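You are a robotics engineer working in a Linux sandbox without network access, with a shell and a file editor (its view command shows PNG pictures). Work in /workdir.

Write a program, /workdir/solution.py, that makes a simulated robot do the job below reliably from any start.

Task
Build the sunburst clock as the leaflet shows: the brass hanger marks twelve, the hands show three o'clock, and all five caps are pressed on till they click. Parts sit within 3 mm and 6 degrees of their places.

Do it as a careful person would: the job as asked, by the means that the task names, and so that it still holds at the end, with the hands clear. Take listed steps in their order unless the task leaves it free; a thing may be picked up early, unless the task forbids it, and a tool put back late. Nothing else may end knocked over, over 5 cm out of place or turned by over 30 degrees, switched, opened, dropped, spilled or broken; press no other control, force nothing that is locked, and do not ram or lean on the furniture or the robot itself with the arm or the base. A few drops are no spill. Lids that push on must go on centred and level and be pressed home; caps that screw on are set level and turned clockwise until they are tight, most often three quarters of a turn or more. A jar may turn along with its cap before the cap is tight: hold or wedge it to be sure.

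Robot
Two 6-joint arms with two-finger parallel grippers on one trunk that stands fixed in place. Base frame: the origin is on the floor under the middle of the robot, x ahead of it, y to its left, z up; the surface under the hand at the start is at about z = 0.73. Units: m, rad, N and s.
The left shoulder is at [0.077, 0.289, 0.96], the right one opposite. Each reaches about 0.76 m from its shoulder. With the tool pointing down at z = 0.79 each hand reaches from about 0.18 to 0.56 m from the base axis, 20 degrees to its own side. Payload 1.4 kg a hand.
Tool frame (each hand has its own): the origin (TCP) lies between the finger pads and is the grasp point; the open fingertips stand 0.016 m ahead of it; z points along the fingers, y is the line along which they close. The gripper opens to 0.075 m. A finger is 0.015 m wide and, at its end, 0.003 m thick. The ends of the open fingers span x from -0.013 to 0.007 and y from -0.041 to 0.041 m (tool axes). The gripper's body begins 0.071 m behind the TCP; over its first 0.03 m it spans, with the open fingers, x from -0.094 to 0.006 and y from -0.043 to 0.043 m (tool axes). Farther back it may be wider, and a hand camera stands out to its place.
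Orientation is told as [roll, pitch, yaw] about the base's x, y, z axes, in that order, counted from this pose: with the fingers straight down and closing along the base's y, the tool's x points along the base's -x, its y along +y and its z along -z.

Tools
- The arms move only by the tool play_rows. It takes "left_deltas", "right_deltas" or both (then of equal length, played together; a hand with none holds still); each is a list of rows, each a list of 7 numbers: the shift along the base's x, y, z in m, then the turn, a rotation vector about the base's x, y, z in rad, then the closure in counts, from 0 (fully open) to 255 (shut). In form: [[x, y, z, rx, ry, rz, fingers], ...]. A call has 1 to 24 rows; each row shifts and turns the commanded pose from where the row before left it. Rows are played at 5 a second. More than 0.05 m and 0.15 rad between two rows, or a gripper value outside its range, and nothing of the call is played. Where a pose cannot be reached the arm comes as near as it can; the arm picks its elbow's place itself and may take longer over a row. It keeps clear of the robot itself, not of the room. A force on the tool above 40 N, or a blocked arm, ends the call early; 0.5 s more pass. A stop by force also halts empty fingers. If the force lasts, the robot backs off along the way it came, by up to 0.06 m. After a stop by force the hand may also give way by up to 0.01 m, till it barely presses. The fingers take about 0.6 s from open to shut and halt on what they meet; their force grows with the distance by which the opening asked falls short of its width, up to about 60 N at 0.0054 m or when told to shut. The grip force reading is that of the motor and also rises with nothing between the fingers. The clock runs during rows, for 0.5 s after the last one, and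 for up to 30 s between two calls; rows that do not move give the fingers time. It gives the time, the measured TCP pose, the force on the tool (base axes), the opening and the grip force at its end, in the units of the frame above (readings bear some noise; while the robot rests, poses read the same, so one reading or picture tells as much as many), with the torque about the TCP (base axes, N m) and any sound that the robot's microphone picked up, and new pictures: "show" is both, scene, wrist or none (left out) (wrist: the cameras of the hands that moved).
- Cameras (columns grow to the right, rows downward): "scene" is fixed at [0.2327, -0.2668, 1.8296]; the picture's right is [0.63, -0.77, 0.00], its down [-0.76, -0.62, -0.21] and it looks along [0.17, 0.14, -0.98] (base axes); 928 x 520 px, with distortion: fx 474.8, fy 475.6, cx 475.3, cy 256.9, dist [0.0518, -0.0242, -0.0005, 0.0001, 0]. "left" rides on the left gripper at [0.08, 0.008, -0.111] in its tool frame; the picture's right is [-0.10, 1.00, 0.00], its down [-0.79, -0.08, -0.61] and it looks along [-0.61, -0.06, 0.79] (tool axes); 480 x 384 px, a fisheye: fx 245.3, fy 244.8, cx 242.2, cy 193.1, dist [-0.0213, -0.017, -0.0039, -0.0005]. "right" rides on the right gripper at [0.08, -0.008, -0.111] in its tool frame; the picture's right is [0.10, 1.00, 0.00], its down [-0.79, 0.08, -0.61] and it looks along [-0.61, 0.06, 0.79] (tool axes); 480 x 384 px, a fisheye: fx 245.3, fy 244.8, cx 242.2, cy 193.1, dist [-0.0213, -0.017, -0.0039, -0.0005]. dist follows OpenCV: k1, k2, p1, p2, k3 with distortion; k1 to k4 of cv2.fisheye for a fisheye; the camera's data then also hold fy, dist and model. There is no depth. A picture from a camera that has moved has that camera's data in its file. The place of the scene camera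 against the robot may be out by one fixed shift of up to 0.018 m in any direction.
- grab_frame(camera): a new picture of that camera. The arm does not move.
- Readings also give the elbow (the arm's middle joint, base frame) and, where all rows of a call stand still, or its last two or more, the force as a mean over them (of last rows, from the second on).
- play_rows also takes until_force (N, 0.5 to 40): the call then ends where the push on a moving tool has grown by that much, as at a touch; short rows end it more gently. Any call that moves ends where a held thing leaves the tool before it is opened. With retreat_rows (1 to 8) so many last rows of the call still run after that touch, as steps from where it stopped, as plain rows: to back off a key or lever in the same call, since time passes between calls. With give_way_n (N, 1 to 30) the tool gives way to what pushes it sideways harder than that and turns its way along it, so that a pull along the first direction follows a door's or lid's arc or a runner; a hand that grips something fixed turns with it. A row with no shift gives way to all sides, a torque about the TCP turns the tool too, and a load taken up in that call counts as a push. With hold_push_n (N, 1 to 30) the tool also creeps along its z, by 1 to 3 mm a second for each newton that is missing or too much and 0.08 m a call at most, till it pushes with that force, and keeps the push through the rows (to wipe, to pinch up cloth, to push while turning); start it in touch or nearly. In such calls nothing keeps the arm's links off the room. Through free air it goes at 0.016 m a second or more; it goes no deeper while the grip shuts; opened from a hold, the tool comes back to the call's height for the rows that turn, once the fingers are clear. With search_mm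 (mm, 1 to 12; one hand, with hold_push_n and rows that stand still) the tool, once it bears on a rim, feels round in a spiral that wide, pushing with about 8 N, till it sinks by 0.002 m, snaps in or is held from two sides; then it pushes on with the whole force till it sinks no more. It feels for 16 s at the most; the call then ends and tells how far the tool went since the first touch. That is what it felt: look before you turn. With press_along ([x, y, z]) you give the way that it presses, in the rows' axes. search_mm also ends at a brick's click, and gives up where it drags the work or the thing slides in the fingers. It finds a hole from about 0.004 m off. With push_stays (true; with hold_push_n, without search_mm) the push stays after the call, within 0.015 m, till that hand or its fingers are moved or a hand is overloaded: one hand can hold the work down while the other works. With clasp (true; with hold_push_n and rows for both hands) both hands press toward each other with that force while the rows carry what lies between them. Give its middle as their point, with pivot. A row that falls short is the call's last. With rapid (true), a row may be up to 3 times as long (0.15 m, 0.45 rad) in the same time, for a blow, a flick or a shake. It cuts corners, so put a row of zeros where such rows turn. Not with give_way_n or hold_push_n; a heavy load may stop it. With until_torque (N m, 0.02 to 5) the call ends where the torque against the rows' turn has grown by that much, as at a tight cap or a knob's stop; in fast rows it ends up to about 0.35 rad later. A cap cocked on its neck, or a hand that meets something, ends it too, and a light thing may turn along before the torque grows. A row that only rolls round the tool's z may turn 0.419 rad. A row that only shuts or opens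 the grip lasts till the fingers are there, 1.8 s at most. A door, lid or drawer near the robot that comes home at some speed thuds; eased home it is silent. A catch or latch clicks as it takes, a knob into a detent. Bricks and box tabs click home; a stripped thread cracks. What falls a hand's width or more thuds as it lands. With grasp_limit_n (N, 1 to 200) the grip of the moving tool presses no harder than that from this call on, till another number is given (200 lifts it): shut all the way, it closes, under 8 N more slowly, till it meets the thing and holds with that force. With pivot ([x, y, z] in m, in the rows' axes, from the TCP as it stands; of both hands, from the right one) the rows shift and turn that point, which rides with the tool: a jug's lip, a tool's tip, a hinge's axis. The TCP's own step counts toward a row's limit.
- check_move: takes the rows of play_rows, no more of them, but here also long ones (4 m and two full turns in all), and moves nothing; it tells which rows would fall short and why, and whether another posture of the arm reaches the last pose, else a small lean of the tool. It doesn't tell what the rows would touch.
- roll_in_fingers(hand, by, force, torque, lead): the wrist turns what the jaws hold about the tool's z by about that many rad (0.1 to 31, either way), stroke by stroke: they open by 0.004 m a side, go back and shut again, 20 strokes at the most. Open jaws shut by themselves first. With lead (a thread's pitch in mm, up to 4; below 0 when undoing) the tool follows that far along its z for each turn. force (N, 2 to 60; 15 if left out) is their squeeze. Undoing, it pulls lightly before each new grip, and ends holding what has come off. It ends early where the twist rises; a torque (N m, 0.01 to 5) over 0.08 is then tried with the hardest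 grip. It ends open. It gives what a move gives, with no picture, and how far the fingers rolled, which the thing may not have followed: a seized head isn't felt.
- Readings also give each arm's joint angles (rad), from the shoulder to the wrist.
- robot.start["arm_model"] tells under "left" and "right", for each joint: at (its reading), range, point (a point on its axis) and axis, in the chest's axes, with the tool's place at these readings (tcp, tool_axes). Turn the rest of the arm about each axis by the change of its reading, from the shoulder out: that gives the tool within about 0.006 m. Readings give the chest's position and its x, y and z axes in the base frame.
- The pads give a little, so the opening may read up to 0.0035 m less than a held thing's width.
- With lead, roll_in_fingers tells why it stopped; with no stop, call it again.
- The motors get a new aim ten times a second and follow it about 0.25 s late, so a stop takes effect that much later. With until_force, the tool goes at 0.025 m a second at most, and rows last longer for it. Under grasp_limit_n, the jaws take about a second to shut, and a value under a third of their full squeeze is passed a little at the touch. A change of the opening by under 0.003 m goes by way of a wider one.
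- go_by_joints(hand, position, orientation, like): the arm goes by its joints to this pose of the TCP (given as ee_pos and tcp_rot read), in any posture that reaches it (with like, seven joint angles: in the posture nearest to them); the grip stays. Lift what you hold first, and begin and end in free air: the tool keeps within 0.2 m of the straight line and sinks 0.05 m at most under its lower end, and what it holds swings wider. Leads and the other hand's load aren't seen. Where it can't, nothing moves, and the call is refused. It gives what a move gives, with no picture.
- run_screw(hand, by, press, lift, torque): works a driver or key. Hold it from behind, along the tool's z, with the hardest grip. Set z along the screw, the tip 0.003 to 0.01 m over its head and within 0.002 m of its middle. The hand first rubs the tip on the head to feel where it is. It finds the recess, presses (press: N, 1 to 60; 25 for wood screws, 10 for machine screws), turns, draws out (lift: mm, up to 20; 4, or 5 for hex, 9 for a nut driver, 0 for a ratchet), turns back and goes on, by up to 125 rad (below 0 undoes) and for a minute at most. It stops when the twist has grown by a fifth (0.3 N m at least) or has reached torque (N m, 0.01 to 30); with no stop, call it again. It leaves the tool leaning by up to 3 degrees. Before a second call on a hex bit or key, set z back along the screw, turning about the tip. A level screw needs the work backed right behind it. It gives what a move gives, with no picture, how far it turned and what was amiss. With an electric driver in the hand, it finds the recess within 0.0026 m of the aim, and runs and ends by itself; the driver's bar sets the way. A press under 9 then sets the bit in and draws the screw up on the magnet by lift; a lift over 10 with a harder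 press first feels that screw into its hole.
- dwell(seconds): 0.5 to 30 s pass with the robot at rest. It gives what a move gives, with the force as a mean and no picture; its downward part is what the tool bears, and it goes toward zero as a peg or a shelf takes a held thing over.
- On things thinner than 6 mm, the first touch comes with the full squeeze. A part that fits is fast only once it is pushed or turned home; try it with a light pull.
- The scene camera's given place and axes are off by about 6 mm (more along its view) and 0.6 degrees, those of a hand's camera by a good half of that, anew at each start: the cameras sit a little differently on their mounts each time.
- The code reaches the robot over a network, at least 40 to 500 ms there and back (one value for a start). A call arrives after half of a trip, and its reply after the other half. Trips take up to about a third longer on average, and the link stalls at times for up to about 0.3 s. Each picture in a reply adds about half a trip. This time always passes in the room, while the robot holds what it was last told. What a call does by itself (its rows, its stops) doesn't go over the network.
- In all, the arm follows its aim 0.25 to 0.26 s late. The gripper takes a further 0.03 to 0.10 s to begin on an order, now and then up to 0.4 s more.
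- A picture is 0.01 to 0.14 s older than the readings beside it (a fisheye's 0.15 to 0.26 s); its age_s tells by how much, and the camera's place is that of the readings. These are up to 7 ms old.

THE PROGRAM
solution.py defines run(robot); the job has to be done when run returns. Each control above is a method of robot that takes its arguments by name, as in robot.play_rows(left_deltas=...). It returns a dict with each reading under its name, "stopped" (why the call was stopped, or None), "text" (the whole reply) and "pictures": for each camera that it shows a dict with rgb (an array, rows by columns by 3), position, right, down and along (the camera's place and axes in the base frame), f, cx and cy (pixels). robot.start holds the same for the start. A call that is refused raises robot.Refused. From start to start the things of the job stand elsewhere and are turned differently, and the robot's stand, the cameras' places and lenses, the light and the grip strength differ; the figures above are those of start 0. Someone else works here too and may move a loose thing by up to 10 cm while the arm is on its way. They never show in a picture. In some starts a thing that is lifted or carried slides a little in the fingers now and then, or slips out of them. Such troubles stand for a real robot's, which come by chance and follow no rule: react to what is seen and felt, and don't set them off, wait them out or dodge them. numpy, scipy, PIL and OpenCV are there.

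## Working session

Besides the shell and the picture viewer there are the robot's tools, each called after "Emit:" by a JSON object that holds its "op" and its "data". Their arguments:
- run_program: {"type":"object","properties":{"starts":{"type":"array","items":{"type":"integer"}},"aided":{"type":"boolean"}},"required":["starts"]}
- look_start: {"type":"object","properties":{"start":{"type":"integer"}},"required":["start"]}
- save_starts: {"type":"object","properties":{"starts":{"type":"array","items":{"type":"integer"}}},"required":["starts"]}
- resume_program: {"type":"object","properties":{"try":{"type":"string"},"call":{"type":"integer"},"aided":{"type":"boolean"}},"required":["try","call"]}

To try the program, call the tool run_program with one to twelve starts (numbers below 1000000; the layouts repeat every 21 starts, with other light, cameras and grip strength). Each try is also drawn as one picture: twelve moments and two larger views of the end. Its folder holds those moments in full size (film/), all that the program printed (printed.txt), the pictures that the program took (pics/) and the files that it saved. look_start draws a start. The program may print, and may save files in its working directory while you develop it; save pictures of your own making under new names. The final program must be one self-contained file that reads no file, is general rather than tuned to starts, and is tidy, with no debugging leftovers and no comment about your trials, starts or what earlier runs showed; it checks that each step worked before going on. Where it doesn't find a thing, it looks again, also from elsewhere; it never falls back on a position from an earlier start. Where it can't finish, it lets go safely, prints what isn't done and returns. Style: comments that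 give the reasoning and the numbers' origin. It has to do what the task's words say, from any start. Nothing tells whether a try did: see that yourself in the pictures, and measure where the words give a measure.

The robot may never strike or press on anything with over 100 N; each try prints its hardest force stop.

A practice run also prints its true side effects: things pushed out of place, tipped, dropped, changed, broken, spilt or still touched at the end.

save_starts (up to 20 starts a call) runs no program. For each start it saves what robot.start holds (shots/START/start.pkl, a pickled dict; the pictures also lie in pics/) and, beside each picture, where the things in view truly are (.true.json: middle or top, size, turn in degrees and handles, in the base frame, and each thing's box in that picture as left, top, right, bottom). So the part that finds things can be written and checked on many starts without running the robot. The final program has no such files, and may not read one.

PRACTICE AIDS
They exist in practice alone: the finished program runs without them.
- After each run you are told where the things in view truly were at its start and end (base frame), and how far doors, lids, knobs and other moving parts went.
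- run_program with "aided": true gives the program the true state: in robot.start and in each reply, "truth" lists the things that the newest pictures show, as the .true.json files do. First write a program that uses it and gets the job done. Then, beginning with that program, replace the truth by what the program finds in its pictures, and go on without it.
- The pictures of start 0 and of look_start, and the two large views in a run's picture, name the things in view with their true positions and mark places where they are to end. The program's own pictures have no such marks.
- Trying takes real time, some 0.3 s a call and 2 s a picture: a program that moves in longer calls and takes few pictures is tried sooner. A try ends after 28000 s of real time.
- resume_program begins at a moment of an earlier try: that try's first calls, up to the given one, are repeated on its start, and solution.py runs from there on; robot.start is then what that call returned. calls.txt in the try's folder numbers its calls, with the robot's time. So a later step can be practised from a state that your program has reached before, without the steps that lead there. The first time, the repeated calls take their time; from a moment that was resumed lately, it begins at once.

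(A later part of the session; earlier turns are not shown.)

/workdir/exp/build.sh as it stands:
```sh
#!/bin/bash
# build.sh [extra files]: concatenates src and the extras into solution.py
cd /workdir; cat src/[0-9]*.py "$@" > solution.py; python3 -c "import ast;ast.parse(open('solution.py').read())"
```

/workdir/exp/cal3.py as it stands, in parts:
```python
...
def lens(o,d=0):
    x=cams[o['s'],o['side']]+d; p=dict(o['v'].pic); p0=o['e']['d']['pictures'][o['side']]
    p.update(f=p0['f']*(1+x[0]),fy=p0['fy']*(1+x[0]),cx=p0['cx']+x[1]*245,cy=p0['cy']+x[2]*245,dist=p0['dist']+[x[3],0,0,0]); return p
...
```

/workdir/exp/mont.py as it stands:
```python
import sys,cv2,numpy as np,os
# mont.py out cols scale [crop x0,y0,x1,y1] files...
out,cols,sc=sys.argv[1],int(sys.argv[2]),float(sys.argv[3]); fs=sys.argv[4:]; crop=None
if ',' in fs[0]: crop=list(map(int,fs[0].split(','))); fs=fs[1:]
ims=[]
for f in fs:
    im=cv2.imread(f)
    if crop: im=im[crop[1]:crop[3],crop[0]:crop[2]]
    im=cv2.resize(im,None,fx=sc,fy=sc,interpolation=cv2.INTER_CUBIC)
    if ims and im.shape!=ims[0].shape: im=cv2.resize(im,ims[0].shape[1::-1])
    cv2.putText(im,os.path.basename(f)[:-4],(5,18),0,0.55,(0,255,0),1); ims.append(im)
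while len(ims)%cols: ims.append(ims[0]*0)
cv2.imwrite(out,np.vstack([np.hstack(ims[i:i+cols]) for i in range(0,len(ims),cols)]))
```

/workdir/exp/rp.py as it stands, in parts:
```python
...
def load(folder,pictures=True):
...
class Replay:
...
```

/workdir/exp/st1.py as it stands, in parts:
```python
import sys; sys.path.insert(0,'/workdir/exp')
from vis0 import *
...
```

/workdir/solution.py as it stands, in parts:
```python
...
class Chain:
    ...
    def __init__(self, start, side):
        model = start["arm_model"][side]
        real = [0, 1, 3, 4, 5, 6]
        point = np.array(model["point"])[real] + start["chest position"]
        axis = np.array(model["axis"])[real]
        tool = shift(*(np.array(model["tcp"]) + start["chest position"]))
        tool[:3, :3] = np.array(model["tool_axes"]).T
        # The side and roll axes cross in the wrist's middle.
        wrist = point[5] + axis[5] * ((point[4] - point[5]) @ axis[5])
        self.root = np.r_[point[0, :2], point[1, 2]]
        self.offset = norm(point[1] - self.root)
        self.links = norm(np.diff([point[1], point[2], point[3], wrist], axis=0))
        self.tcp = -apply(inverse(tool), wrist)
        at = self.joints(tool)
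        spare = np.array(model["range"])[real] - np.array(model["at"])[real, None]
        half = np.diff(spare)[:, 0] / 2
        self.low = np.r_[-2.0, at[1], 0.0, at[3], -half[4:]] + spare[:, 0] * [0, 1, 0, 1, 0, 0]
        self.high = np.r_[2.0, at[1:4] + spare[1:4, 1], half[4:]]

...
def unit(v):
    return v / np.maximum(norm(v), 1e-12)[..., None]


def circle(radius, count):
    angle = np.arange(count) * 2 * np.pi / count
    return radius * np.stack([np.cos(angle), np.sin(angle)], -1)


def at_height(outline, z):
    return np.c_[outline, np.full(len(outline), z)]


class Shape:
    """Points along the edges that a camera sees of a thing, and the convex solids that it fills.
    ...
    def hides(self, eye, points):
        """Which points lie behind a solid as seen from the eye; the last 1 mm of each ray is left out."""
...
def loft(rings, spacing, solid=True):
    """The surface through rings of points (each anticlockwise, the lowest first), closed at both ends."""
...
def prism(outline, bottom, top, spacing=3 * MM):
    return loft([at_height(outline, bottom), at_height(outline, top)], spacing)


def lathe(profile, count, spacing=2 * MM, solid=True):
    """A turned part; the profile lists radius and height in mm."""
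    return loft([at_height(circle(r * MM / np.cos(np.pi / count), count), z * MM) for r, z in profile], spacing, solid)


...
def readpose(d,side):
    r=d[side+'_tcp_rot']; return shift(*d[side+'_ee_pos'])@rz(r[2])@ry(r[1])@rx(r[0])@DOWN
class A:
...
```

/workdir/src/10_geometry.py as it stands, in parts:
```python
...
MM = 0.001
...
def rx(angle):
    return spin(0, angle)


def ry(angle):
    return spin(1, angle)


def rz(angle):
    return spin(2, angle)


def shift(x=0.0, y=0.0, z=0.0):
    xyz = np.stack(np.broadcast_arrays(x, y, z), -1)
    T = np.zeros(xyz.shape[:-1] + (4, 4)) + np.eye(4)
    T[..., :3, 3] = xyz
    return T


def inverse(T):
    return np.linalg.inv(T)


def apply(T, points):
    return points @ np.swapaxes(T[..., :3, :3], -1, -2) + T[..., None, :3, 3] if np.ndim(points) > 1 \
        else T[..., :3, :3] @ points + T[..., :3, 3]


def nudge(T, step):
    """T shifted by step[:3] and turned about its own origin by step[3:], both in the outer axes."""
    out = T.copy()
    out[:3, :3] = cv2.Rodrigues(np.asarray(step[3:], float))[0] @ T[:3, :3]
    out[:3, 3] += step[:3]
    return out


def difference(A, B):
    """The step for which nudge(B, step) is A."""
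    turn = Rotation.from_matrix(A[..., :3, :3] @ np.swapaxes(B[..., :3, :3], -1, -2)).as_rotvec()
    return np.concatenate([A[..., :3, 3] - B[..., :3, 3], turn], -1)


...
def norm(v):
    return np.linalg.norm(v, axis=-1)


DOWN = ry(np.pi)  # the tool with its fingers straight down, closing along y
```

View /workdir/view/m.png

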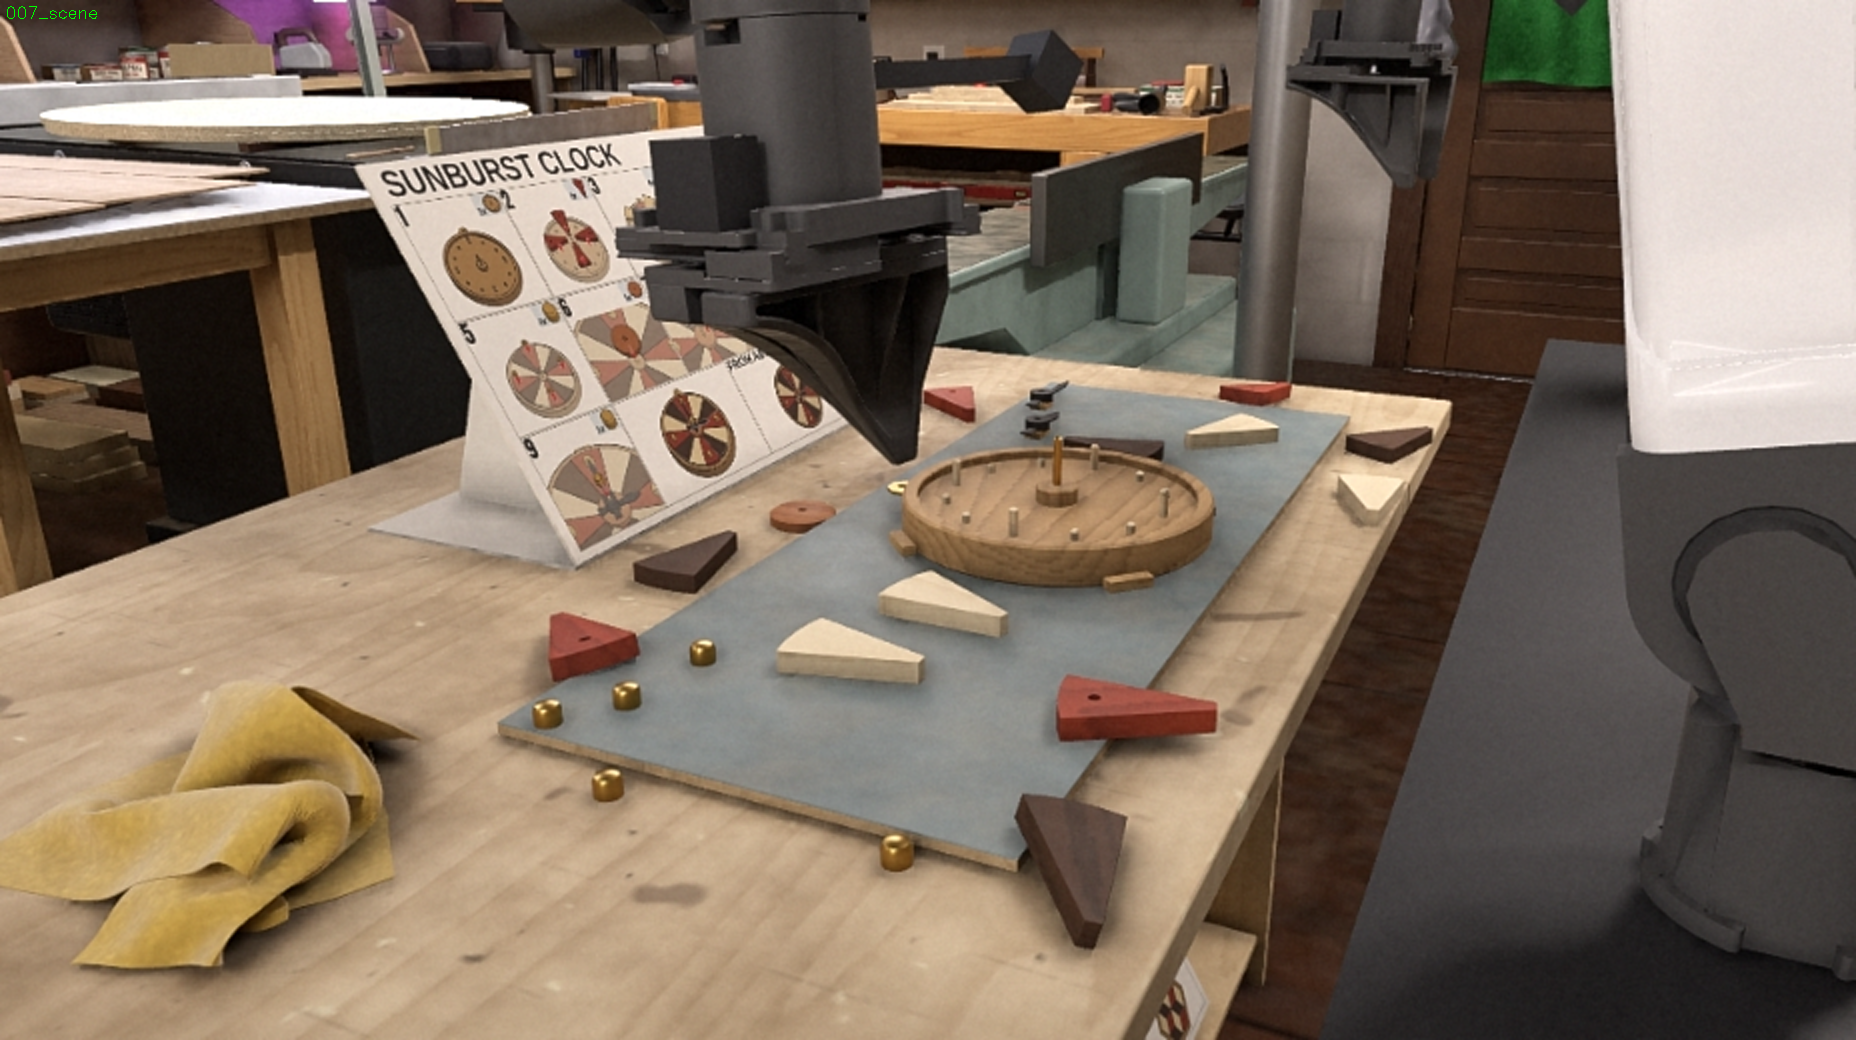

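View /workdir/view/m2.png

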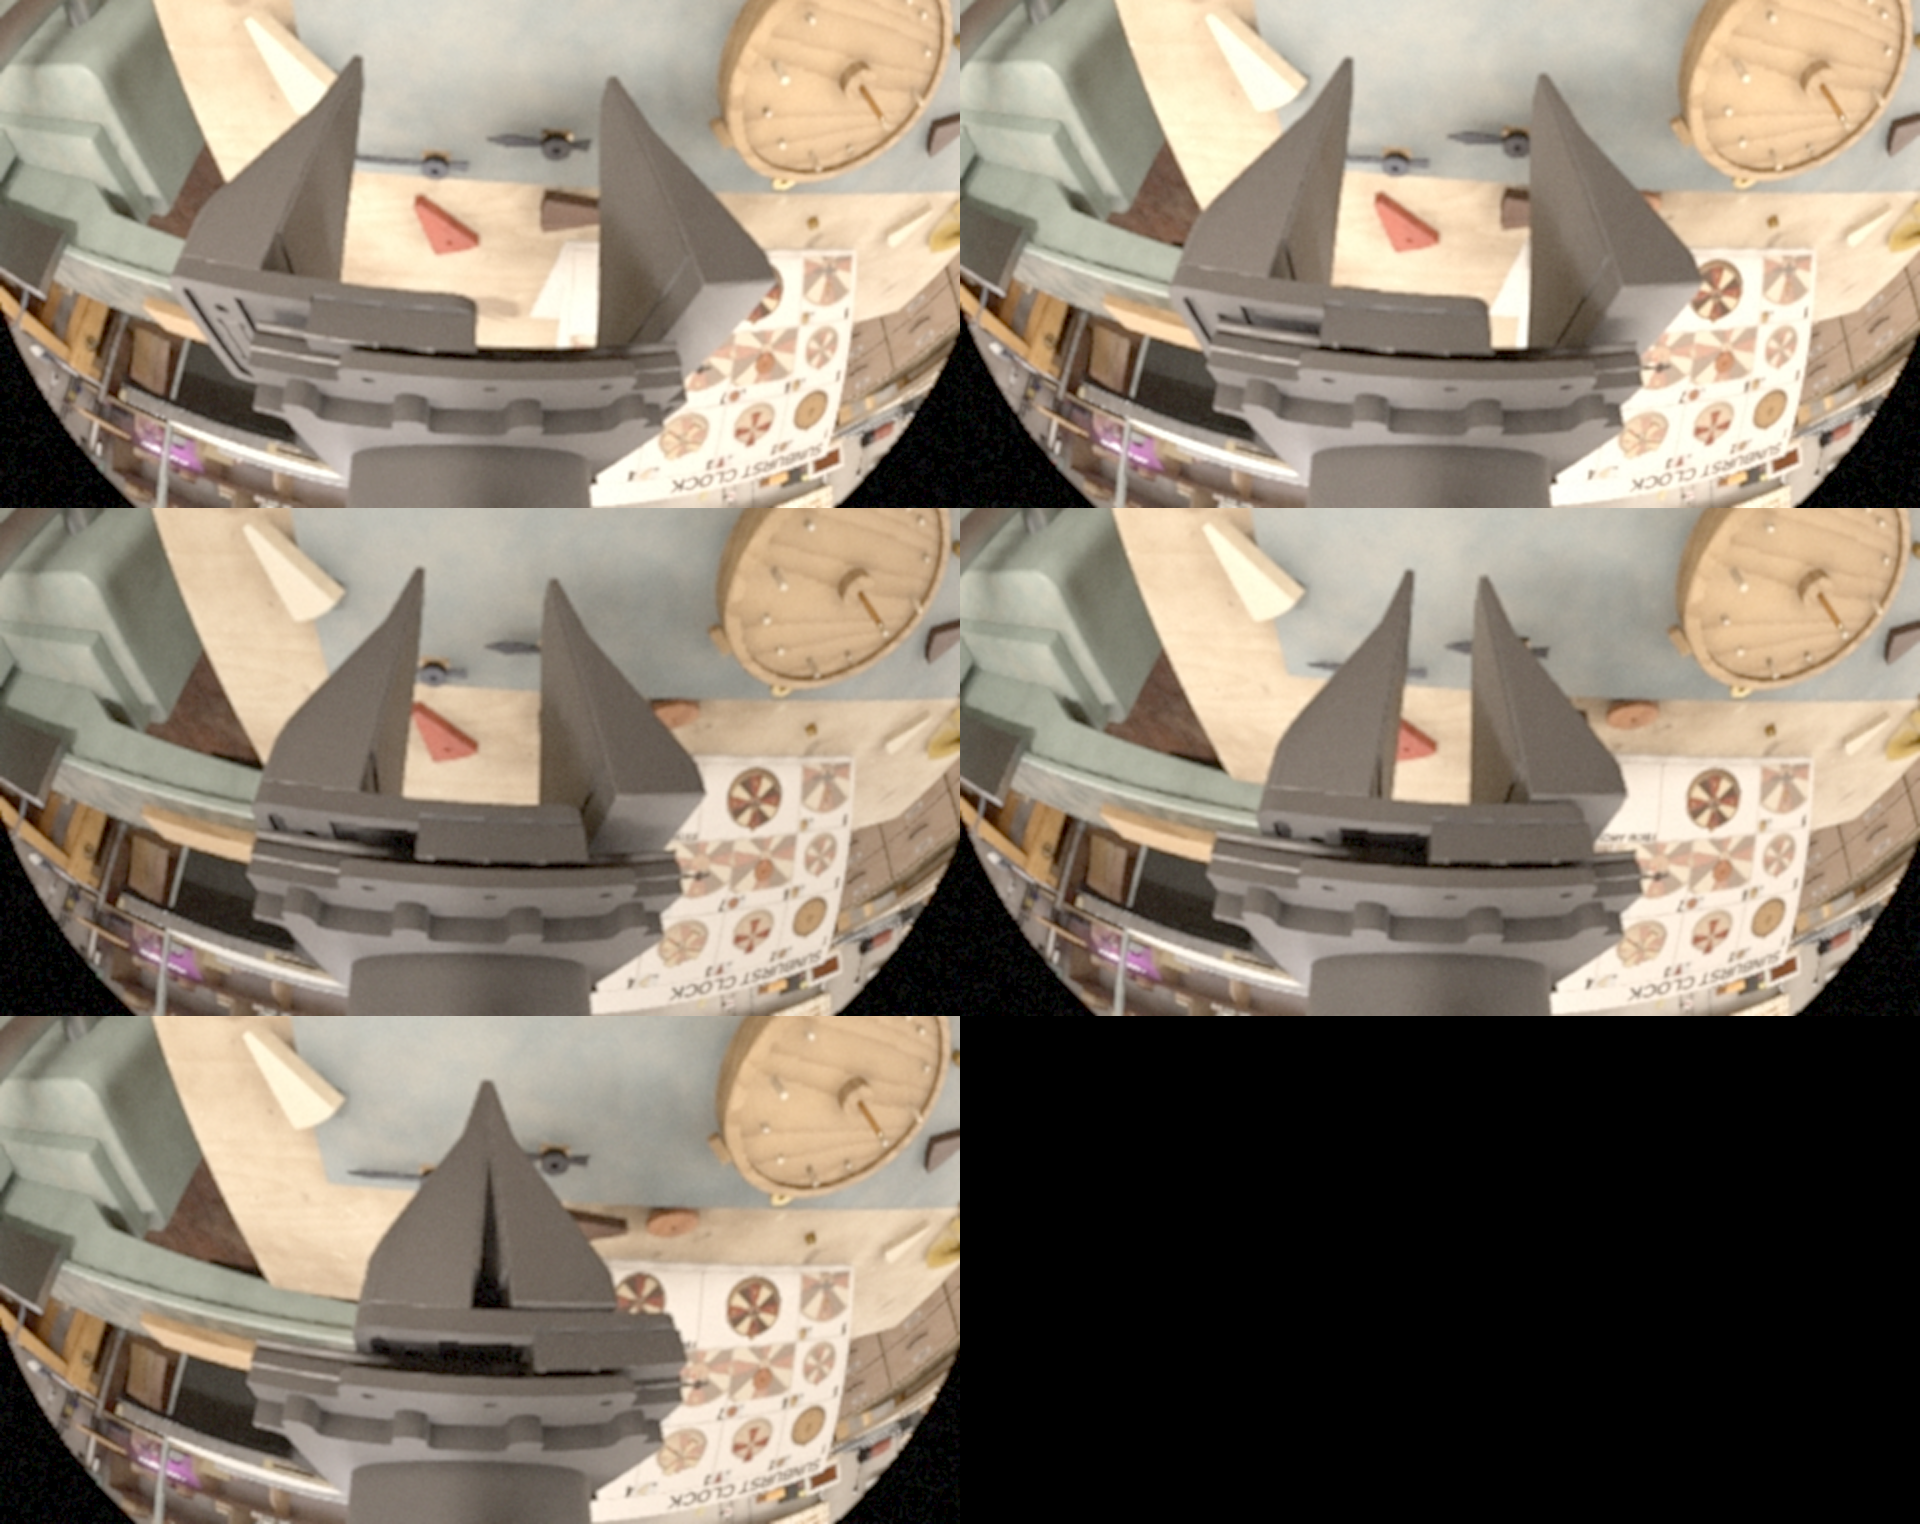

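```bash
cd /workdir; ls runs/007_start16 runs/007_start16/pics | tr '\n' ' '; du -sh runs/007_start16
```

```text
runs/007_start16: calls.txt film film.png log.pkl pics printed.txt solution.py  runs/007_start16/pics: 000_left.json 000_left.png 000_right.json 000_right.png 000_scene.json 000_scene.png 002_right.json 002_right.png 004_right.json 004_right.png 005_right.json 005_right.png 006_right.json 006_right.png 008_right.json 008_right.png 009_right.json 009_right.png 010_right.json 010_right.png 012_right.json 012_right.png 013_right.json 013_right.png 014_right.json 014_right.png 016_right.json 016_right.png 017_right.json 017_right.png 019_right.json 019_right.png 022_left.json 022_left.png 023_left.json 023_left.png 025_left.json 025_left.png 026_left.json 026_left.png 027_left.json 027_left.png 029_left.json 029_left.png 030_left.json 030_left.png 031_left.json 031_left.png 12M	runs/007_start16
```

```bash
cd /workdir; python3 exp/mont.py view/m.png 5 0.8 $(ls runs/007_start16/pics/*.png | grep -v 000_ | head -20); python3 exp/mont.py view/m2.png 3 1.1 $(for s in 2 4 5 7 10 12 16 18 19; do ls runs/007_start$s/pics/*_right.png | sed -n 13p; done)
```

```text
(no output)
```

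View /workdir/view/m.png

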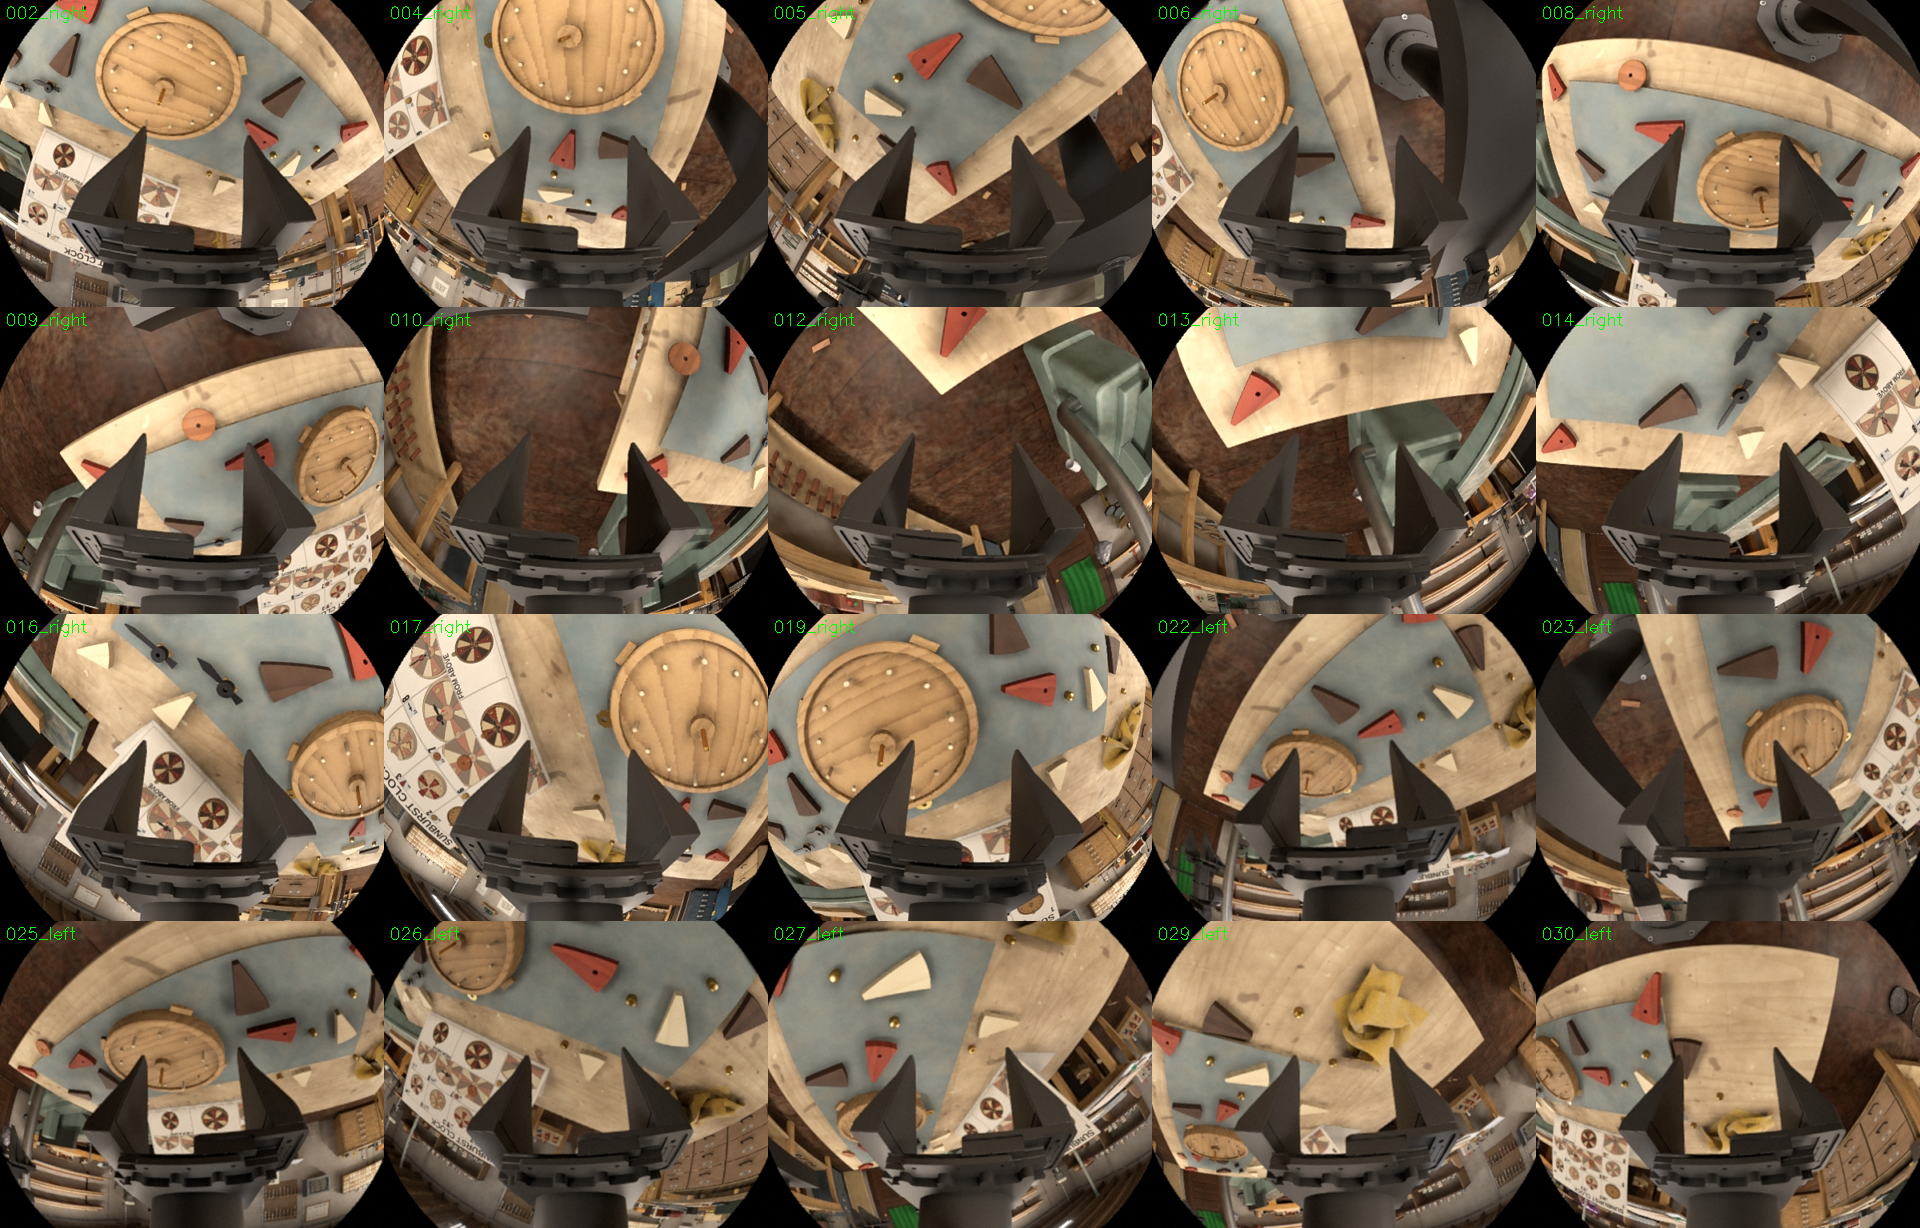

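View /workdir/view/m2.png

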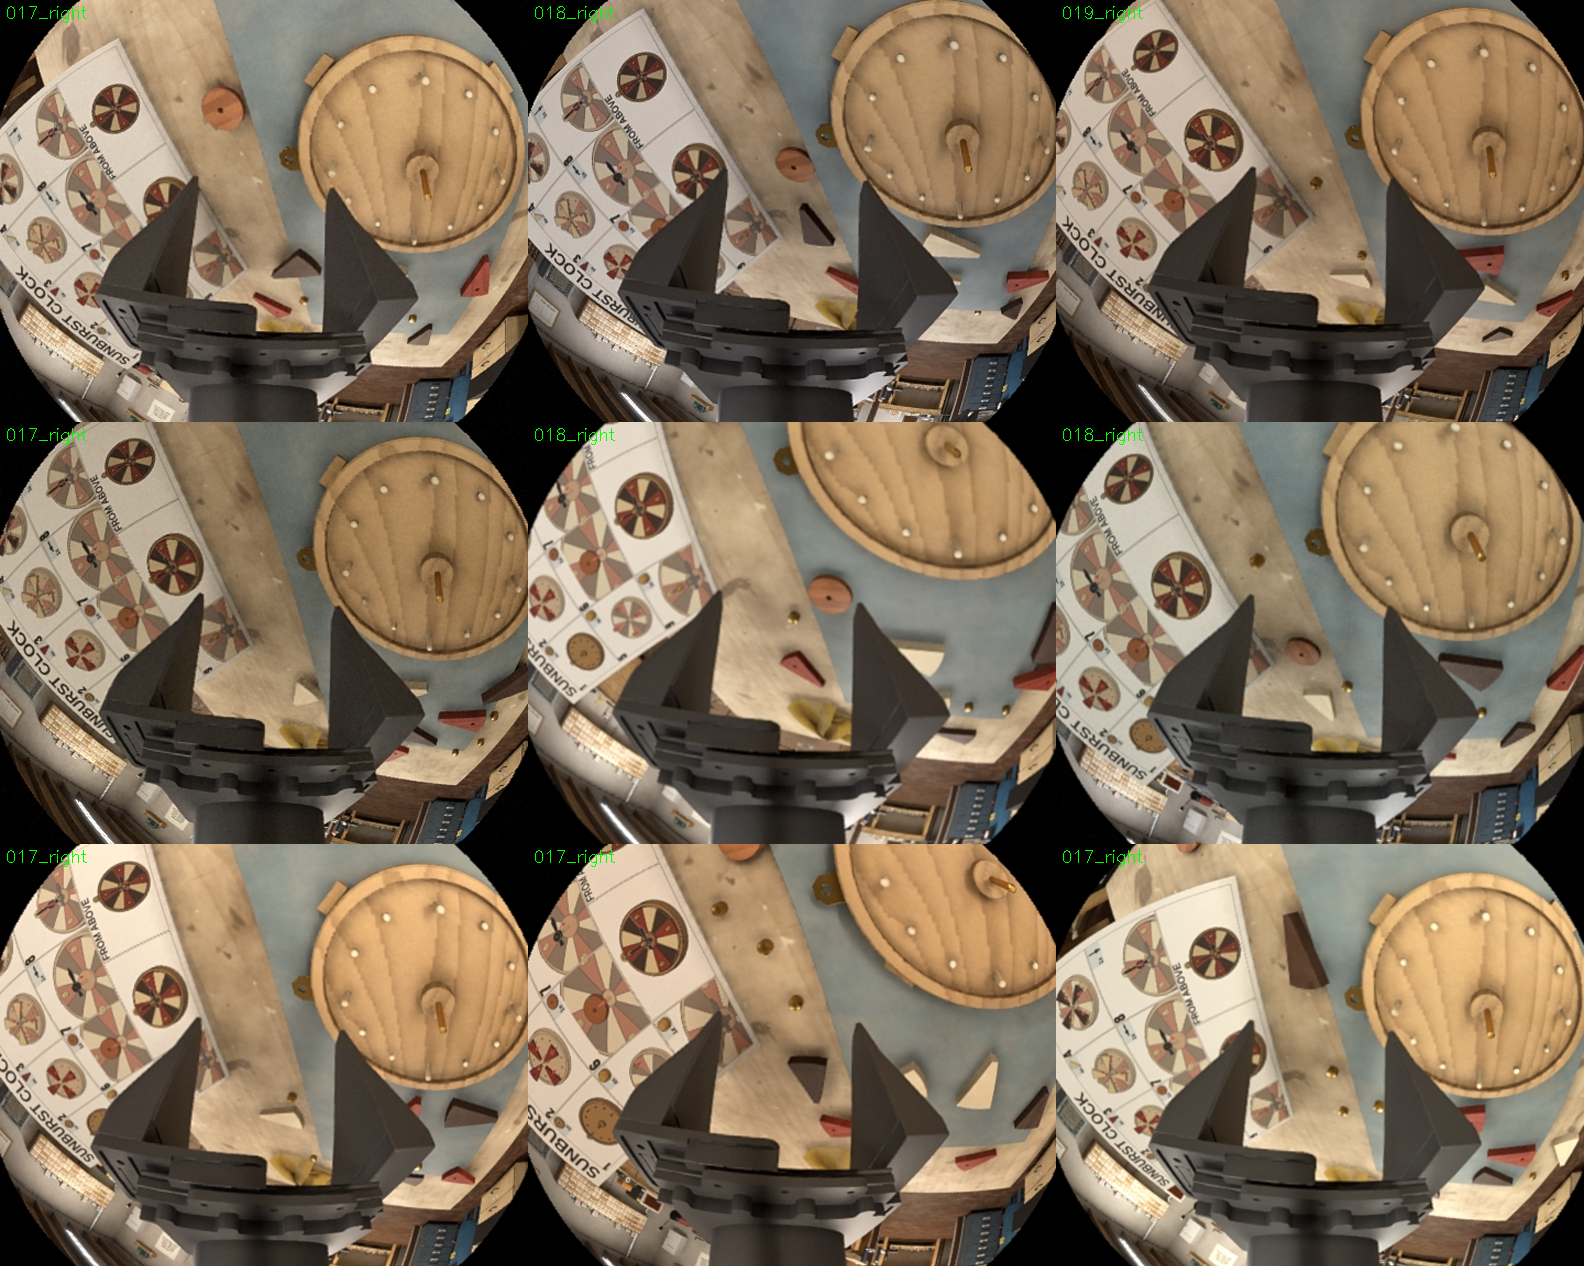

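```bash
cd /workdir
cat > src/35_models.py <<'E'


# ---------------------------------------------------------------- the kit and the gripper
# Sizes were measured from pictures. Heights on the base count from the top of the board that it stands on;
# the frame of a part has its origin at the part's underside.

TABLE = 0.730
BOARD_TOP = TABLE + 9 * MM
BOARD_LOW, BOARD_HIGH = np.array([-138, -400]) * MM, np.array([161, 400]) * MM  # corners, from the base's middle
BASE_RADIUS = 111.6 * MM
FLOOR, RIM_TOP, SHORT_PIN, TALL_PIN, ARBOR_TOP = np.array([21.2, 27.2, 27.7, 40.7, 68.5]) * MM
PIN_CIRCLE = 80 * MM
WEDGE_TIP, WEDGE_END, WEDGE_GAP, WEDGE_THICK = np.array([17, 99.5, 0.33, 13.5]) * MM


def rectangle(low, high):
    return np.array([low, (high[0], low[1]), high, (low[0], high[1])])


def hour_frame(hour):
    """In the base's frame x points to twelve, and the hours run clockwise."""
    return rz(-hour * np.pi / 6)


def wedge_half_width(radius):
    return radius * np.tan(np.pi / 12) - WEDGE_GAP


def wedge_shape():
    """A twelfth of the dial along x, with its origin at the pin hole."""
    arc = np.linspace(-1, 1, 9) * (np.pi / 12 - WEDGE_GAP / WEDGE_END)
    tip = wedge_half_width(WEDGE_TIP)
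    outline = np.vstack([(WEDGE_TIP, -tip), WEDGE_END * np.c_[np.cos(arc), np.sin(arc)], (WEDGE_TIP, tip)])
    return prism(outline - (PIN_CIRCLE, 0), 0, WEDGE_THICK)


def base_shape():
    rings = lathe([(111.6, 0), (111.6, 27.2), (101.1, 27.2), (101.1, 21.2)], 96, 8 * MM, solid=False)
    rings = Shape(rings.edges, [np.vstack([at_height(circle(BASE_RADIUS, 24), z) for z in (0, FLOOR - MM)])])
    return rings + lathe([(14.6, 21.2), (14.6, 32.2)], 24, 4 * MM) + lathe([(2.8, 32.2), (2.8, 68.5)], 12, 3 * MM)


def pins_shape():
    pins = [lathe([(2.5, FLOOR / MM), (2.5, (SHORT_PIN if hour % 3 else TALL_PIN) / MM)], 10, 4 * MM, solid=False)
            .moved(hour_frame(hour) @ shift(PIN_CIRCLE)) for hour in range(12)]
    return sum(pins[1:], pins[0])


# A finger in the tool's frame, in mm: z, front edge x, inner face and outer face y (from the opening's edge).
FINGER = np.array([(16, -4.3, 0.0, 2.2), (4.4, -16.4, 0.3, 4.0), (-10, -32, 0.8, 6.5), (-22.6, -47, 1.2, 10.0),
                   (-40, -75, 1.8, 15.5), (-54, -96, 2.2, 19.0)]) * MM
FINGER_BACK = 7 * MM
FINGER_TIP = FINGER[0, 0]


def finger_rings(width, side):
    rings = [at_height(rectangle((front, width / 2 + inner), (FINGER_BACK, width / 2 + outer)), z)
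             for z, front, inner, outer in FINGER[::-1]]
    return np.array(rings)[:, ::side] * (1, side, 1)
E
cat > src/40_vision.py <<'E'


# ---------------------------------------------------------------- pictures

class View:
    """One picture of a hand's fisheye camera; `pose` is the best estimate of where it was taken."""

    def __init__(self, picture, q, width):
        self.lens, self.q, self.width = picture, q, width
        self.rgb = picture["rgb"]
        self.centre = np.array([picture["cx"], picture["cy"]])
        self.focal = np.array([picture["f"], picture["fy"]])
        self.pose = np.eye(4)
        self.free = np.ones(self.rgb.shape[:2], bool)

    def to_pixels(self, local):
        off_axis = np.hypot(local[..., 0], local[..., 1]) + 1e-12
        angle = np.arctan2(off_axis, local[..., 2])
        bent = np.minimum(angle, 1.3)
        bent = angle * np.polyval(np.r_[self.lens["dist"][::-1], 1], bent * bent)
        return self.centre + self.focal * local[..., :2] * (bent / off_axis)[..., None]

    def project(self, points):
        return self.to_pixels((points - self.pose[:3, 3]) @ self.pose[:3, :3])

    def rays(self, pixels):
        """Directions in the camera's own frame."""
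        plane = (pixels - self.centre) / self.focal
        angle = bent = norm(plane) + 1e-12
        for _ in range(6):
            angle = bent / np.polyval(np.r_[self.lens["dist"][::-1], 1], angle * angle)
        return np.c_[plane * (np.sin(angle) / bent)[:, None], np.cos(angle)]

    def mask_gripper(self, mount):
        """Leaves out the gripper, the picture's frame and the dark corners outside the lens circle."""
        rows, columns = self.rgb.shape[:2]
        free = np.zeros((rows, columns), np.uint8)
        cv2.circle(free, tuple(self.centre.astype(int).tolist()), int(0.97 * self.focal[0]), 1, -1)
        free[[0, -1]] = free[:, [0, -1]] = 0
        rings = [finger_rings(self.width, side) for side in (1, -1)]
        pieces = [finger[i:i + 2] for finger in rings for i in range(len(FINGER) - 1)]
        half = self.width / 2 + FINGER[-1, 3]
        pieces += [prism(rectangle((-0.05, -half), (FINGER_BACK, half)), -0.064, -0.05).solids[0],
                   prism(rectangle((-0.09, -0.045), (FINGER_BACK, 0.045)), -0.16, -0.06).solids[0]]
        for piece in pieces:
            corners = piece.reshape(-1, 3)
            corners = np.vstack([corners, (corners + np.roll(corners, 1, 0)) / 2])
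            pixels = self.to_pixels(apply(inverse(mount), corners))
            cv2.fillConvexPoly(free, cv2.convexHull(pixels.round().astype(np.int32)), 0)
        self.free = cv2.erode(free, np.ones((5, 5))) > 0

    def shows(self, pixels):
        column, row = np.moveaxis(np.clip(pixels.round().astype(int), 0, np.array(self.free.shape[::-1]) - 1), -1, 0)
        return self.free[row, column]

    def colours(self, pixels):
        where = np.atleast_3d(pixels.T).T.astype(np.float32) if pixels.ndim == 2 else pixels.astype(np.float32)
        found = cv2.remap(self.rgb, where, None, cv2.INTER_CUBIC, borderMode=cv2.BORDER_REPLICATE)
        return found.reshape(pixels.shape[:-1] + (3,)).astype(np.float32)

    def outline(self, shape, pose, blockers=()):
        """Visible edge points of a shape at a pose: in space, in the picture, and the picture's normal there."""
        edges = shape.edges
        sight = apply(inverse(pose), self.pose[:3, 3]) - edges[:, :3]
        one, two = (sight * edges[:, 6:9]).sum(1) > 0, (sight * edges[:, 9:12]).sum(1) > 0
        edges = edges[np.choose(edges[:, 12].astype(int) + 1, [one & two, one != two, one | two])]
        points = apply(pose, edges[:, :3])
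        pixels = self.project(points)
        along = self.project(points + 1e-4 * edges[:, 3:6] @ pose[:3, :3].T) - pixels
        # An edge that runs nearly along the line of sight has no direction in the picture.
        keep = self.shows(pixels) & (norm(along) * norm(points - self.pose[:3, 3]) > 0.25e-4 * self.focal[0])
        for other, place in blockers:
            back = inverse(place)
            keep[keep] = ~other.hides(apply(back, self.pose[:3, 3]), apply(back, points[keep]))
        return points[keep], pixels[keep], unit(along[keep])[:, ::-1] * (1, -1)

    def steps(self, pixels, normals, reach):
        """Colour steps across each edge point within `reach` pixels: their offsets, and weights from 0 to 1."""
        offsets = np.arange(-reach - 1.5, reach + 1.51, 0.5)
        line = pixels[:, None] + offsets[:, None] * normals[:, None]
        sideways = normals[:, None, ::-1] * (1, -1)
        profile = sum(self.colours(line + k * sideways) for k in (-1, 0, 1)) / 3
        step = norm(profile[:, 4:] + profile[:, 3:-1] - profile[:, 1:-3] - profile[:, :-4]) / 3
        before, here, after = step[:, :-2], step[:, 1:-1], step[:, 2:]
        peak = (here > before) & (here >= after)
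        fraction = np.where(peak, (before - after) / np.minimum(2 * (before + after - 2 * here), -1e-6), 0)
        # Grain makes steps of up to some 5 grey levels a pixel; a step of 10 counts half.
        return offsets[3:-3] + 0.5 * fraction, peak * here ** 2 / (here ** 2 + 10.0 ** 2)


Fit = namedtuple("Fit", "pose covariance support count")


def spread(*sigmas):
    return np.diag(np.square(np.hstack(sigmas)))


def fit_edges(view, shape, pose, covariance, reaches, blockers=(), start=None):
    """Moves a shape until its edges lie on colour steps, held back by a prior (pose, covariance).

    Each step near an edge point pulls with a Gaussian weight that narrows as the fit closes in, so that
    shadows and grain lose to the steps that agree with one another. `support` is the mean weight at the end.
    """
    prior, stiffness = pose, np.linalg.inv(covariance)
    pose = pose if start is None else start
    result = Fit(pose, covariance, 0.0, 0)
    for reach in reaches:
        points, pixels, normals = view.outline(shape, pose, blockers)
        if len(points) < 8:
            return Fit(prior, covariance, 0.0, 0)
        offsets, weights = view.steps(pixels, normals, reach)
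        moved = view.project(points + 1e-5 * np.eye(3)[:, None]) - pixels
        gradient = (moved * normals).sum(2).T * 1e5
        jacobian = np.c_[gradient, np.cross(points - pose[:3, 3], gradient)]
        so_far, step = difference(pose, prior), np.zeros(6)
        for width in np.geomspace(reach / 2, max(reach / 5, 0.5), 5):
            pull = weights * np.exp(-0.5 * ((offsets - (jacobian @ step)[:, None]) / width) ** 2)
            total = pull.sum(1)
            trust = jacobian.T * (total / (total + 0.15) / (2 * width ** 2))
            information = trust @ jacobian + stiffness
            step = np.linalg.solve(information, trust @ ((pull * offsets).sum(1) / (total + 1e-9)) - stiffness @ so_far)
        pose = nudge(pose, step)
        result = Fit(pose, np.linalg.inv(information), total.mean(), len(points))
    return result
E
sed -i '1i from collections import namedtuple\n' src/10_geometry.py
exp/build.sh; cat > exp/dv.py <<'E'
import sys,os; sys.path[:0]=['/workdir','/workdir/exp']
from solution import *
import rp,pickle,time
np.set_printoptions(precision=2,suppress=True,linewidth=190)
def reading(d,side):
    r=d[side+'_tcp_rot']; return shift(*d[side+'_ee_pos'])@rz(r[2])@ry(r[1])@rx(r[0])@DOWN
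def campose(p):
    u,_,vt=np.linalg.svd(np.array([p['right'],p['down'],p['along']],float).T); T=shift(*p['position']); T[:3,:3]=u@vt; return T
def draw(view,items,sc=3,mask=True,blockers=(),gamma=1):
    im=cv2.resize(np.ascontiguousarray(view.rgb[:,:,::-1]),None,fx=sc,fy=sc,interpolation=cv2.INTER_CUBIC)
    if gamma!=1: im=(255*(im/255.)**gamma).astype(np.uint8)
    if mask:
        m=cv2.resize(view.free.astype(np.uint8),None,fx=sc,fy=sc,interpolation=cv2.INTER_NEAREST)
        im[m!=cv2.erode(m,np.ones((3,3)))]=(255,0,255)
    for sh,T in items:
        for u in view.outline(sh,T,blockers)[1]: cv2.circle(im,tuple(np.round(((u+.5)*sc-.5)*8).astype(int).tolist()),7,(0,255,0),-1,cv2.LINE_AA,3)
    return im
def crop(im,view,point,half,sc):
    u=(view.project(np.array(point))*sc).astype(int); im=cv2.copyMakeBorder(im,half,half,half,half,0); u=np.clip(u,0,[im.shape[1]-2*half,im.shape[0]-2*half])
    return im[u[1]:u[1]+2*half,u[0]:u[0]+2*half].copy()
def sheet(name,ims,cols):
    ims=list(ims)
    while len(ims)%cols: ims.append(ims[0]*0)
    cv2.imwrite('/workdir/view/'+name+'.png',np.vstack([np.hstack(ims[i:i+cols]) for i in range(0,len(ims),cols)]))
def label(im,t):
    cv2.putText(im,str(t),(4,14),0,.5,(0,0,0),3); cv2.putText(im,str(t),(4,14),0,.5,(0,255,255),1); return im
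E
cat > exp/f1.py <<'E'
from dv import *
# finger silhouettes: pictures at five openings, mount per arm, shared finger table
import solution as S
from scipy.optimize import least_squares
groups=[]
for s in (1,2,3,4):
    L=pickle.load(open(f'/workdir/runs/005_start{s}/log.pkl','rb'))
    groups.append([(e['d'],'right') for e in L if e['tag'] in('open0','open64','open128','open192') and e['d']['pictures']]); del L
for s in (2,4,5,7,10,12,16,18,19):
    L=rp.load(f'/workdir/runs/007_start{s}')[1:]
    for side,idx in(('right',(0,1,2,10,12)),('left',(0,3,4,6))):
        R=[r for _,_,r in L if side in r['pictures']]; groups.append([(R[i],side) for i in idx])
G=[]
for g in groups:
    d,side=g[0]; M=inverse(reading(d,side))@campose(d['pictures'][side])
    V=[View(d['pictures'][side],None,d[side+'_width']) for d,side in g]
    for v in V: v.lens={k:x for k,x in v.lens.items() if k!='rgb'}
    G.append([M,V,side]); 
pickle.dump(G,open('/workdir/exp/f1.pkl','wb'))
print(np.array([np.r_[M[:3,3]*1e3,V[0].width*1e3,V[0].focal,V[0].centre] for M,V,_ in G]))
ims=[]
for M,V,_ in G[:4]+G[4:8]:
    v=V[0]; v.pose=M; sh=loft(finger_rings(v.width,1),2*MM)+loft(finger_rings(v.width,-1),2*MM)
    ims.append(draw(v,[(sh,np.eye(4))],3,gamma=.7)[400:900,250:1200])
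sheet('m',ims[:4],2)
E
cd exp; OMP_NUM_THREADS=1 python3 f1.py
```

```text
[[  80.3    -8.26 -111.33   75.1   245.3   244.8   242.2   193.1 ]
 [  80.04   -7.95 -111.02   75.    245.3   244.8   242.2   193.1 ]
 [  80.31   -7.13 -110.81   75.1   245.3   244.8   242.2   193.1 ]
 [  80.96   -7.66 -111.32   74.9   245.3   244.8   242.2   193.1 ]
 [  79.85   -8.06 -111.12   75.    245.3   244.8   242.2   193.1 ]
 [  80.65    7.86 -109.75   75.    245.3   244.8   242.2   193.1 ]
 [  81.04   -7.45 -111.16   74.9   245.3   244.8   242.2   193.1 ]
 [  80.46    8.02 -109.91   74.9   245.3   244.8   242.2   193.1 ]
 [  81.45   -8.15 -110.32   74.9   245.3   244.8   242.2   193.1 ]
 [  80.84    7.85 -109.92   74.9   245.3   244.8   242.2   193.1 ]
 [  79.89   -8.33 -110.95   75.1   245.3   244.8   242.2   193.1 ]
 [  80.97    7.9  -109.92   75.1   245.3   244.8   242.2   193.1 ]
 [  79.85   -7.52 -111.3    74.9   245.3   244.8   242.2   193.1 ]
 [  80.58    7.68 -109.85   74.9   245.3   244.8   242.2   193.1 ]
 [  80.33   -8.07 -110.98   75.    245.3   244.8   242.2   193.1 ]
 [  80.71    7.97 -110.25   75.    245.3   244.8   242.2   193.1 ]
 [  80.18   -7.97 -111.09   75.    245.3   244.8   242.2   193.1 ]
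 [  80.27    7.83 -109.1    75.    245.3   244.8   242.2   193.1 ]
 [  80.68   -7.28 -111.28   75.    245.3   244.8   242.2   193.1 ]
 [  80.46    7.76 -109.49   75.    245.3   244.8   242.2   193.1 ]
 [  80.32   -8.65 -111.23   74.9   245.3   244.8   242.2   193.1 ]
 [  80.49    8.06 -109.79   74.9   245.3   244.8   242.2   193.1 ]]
```

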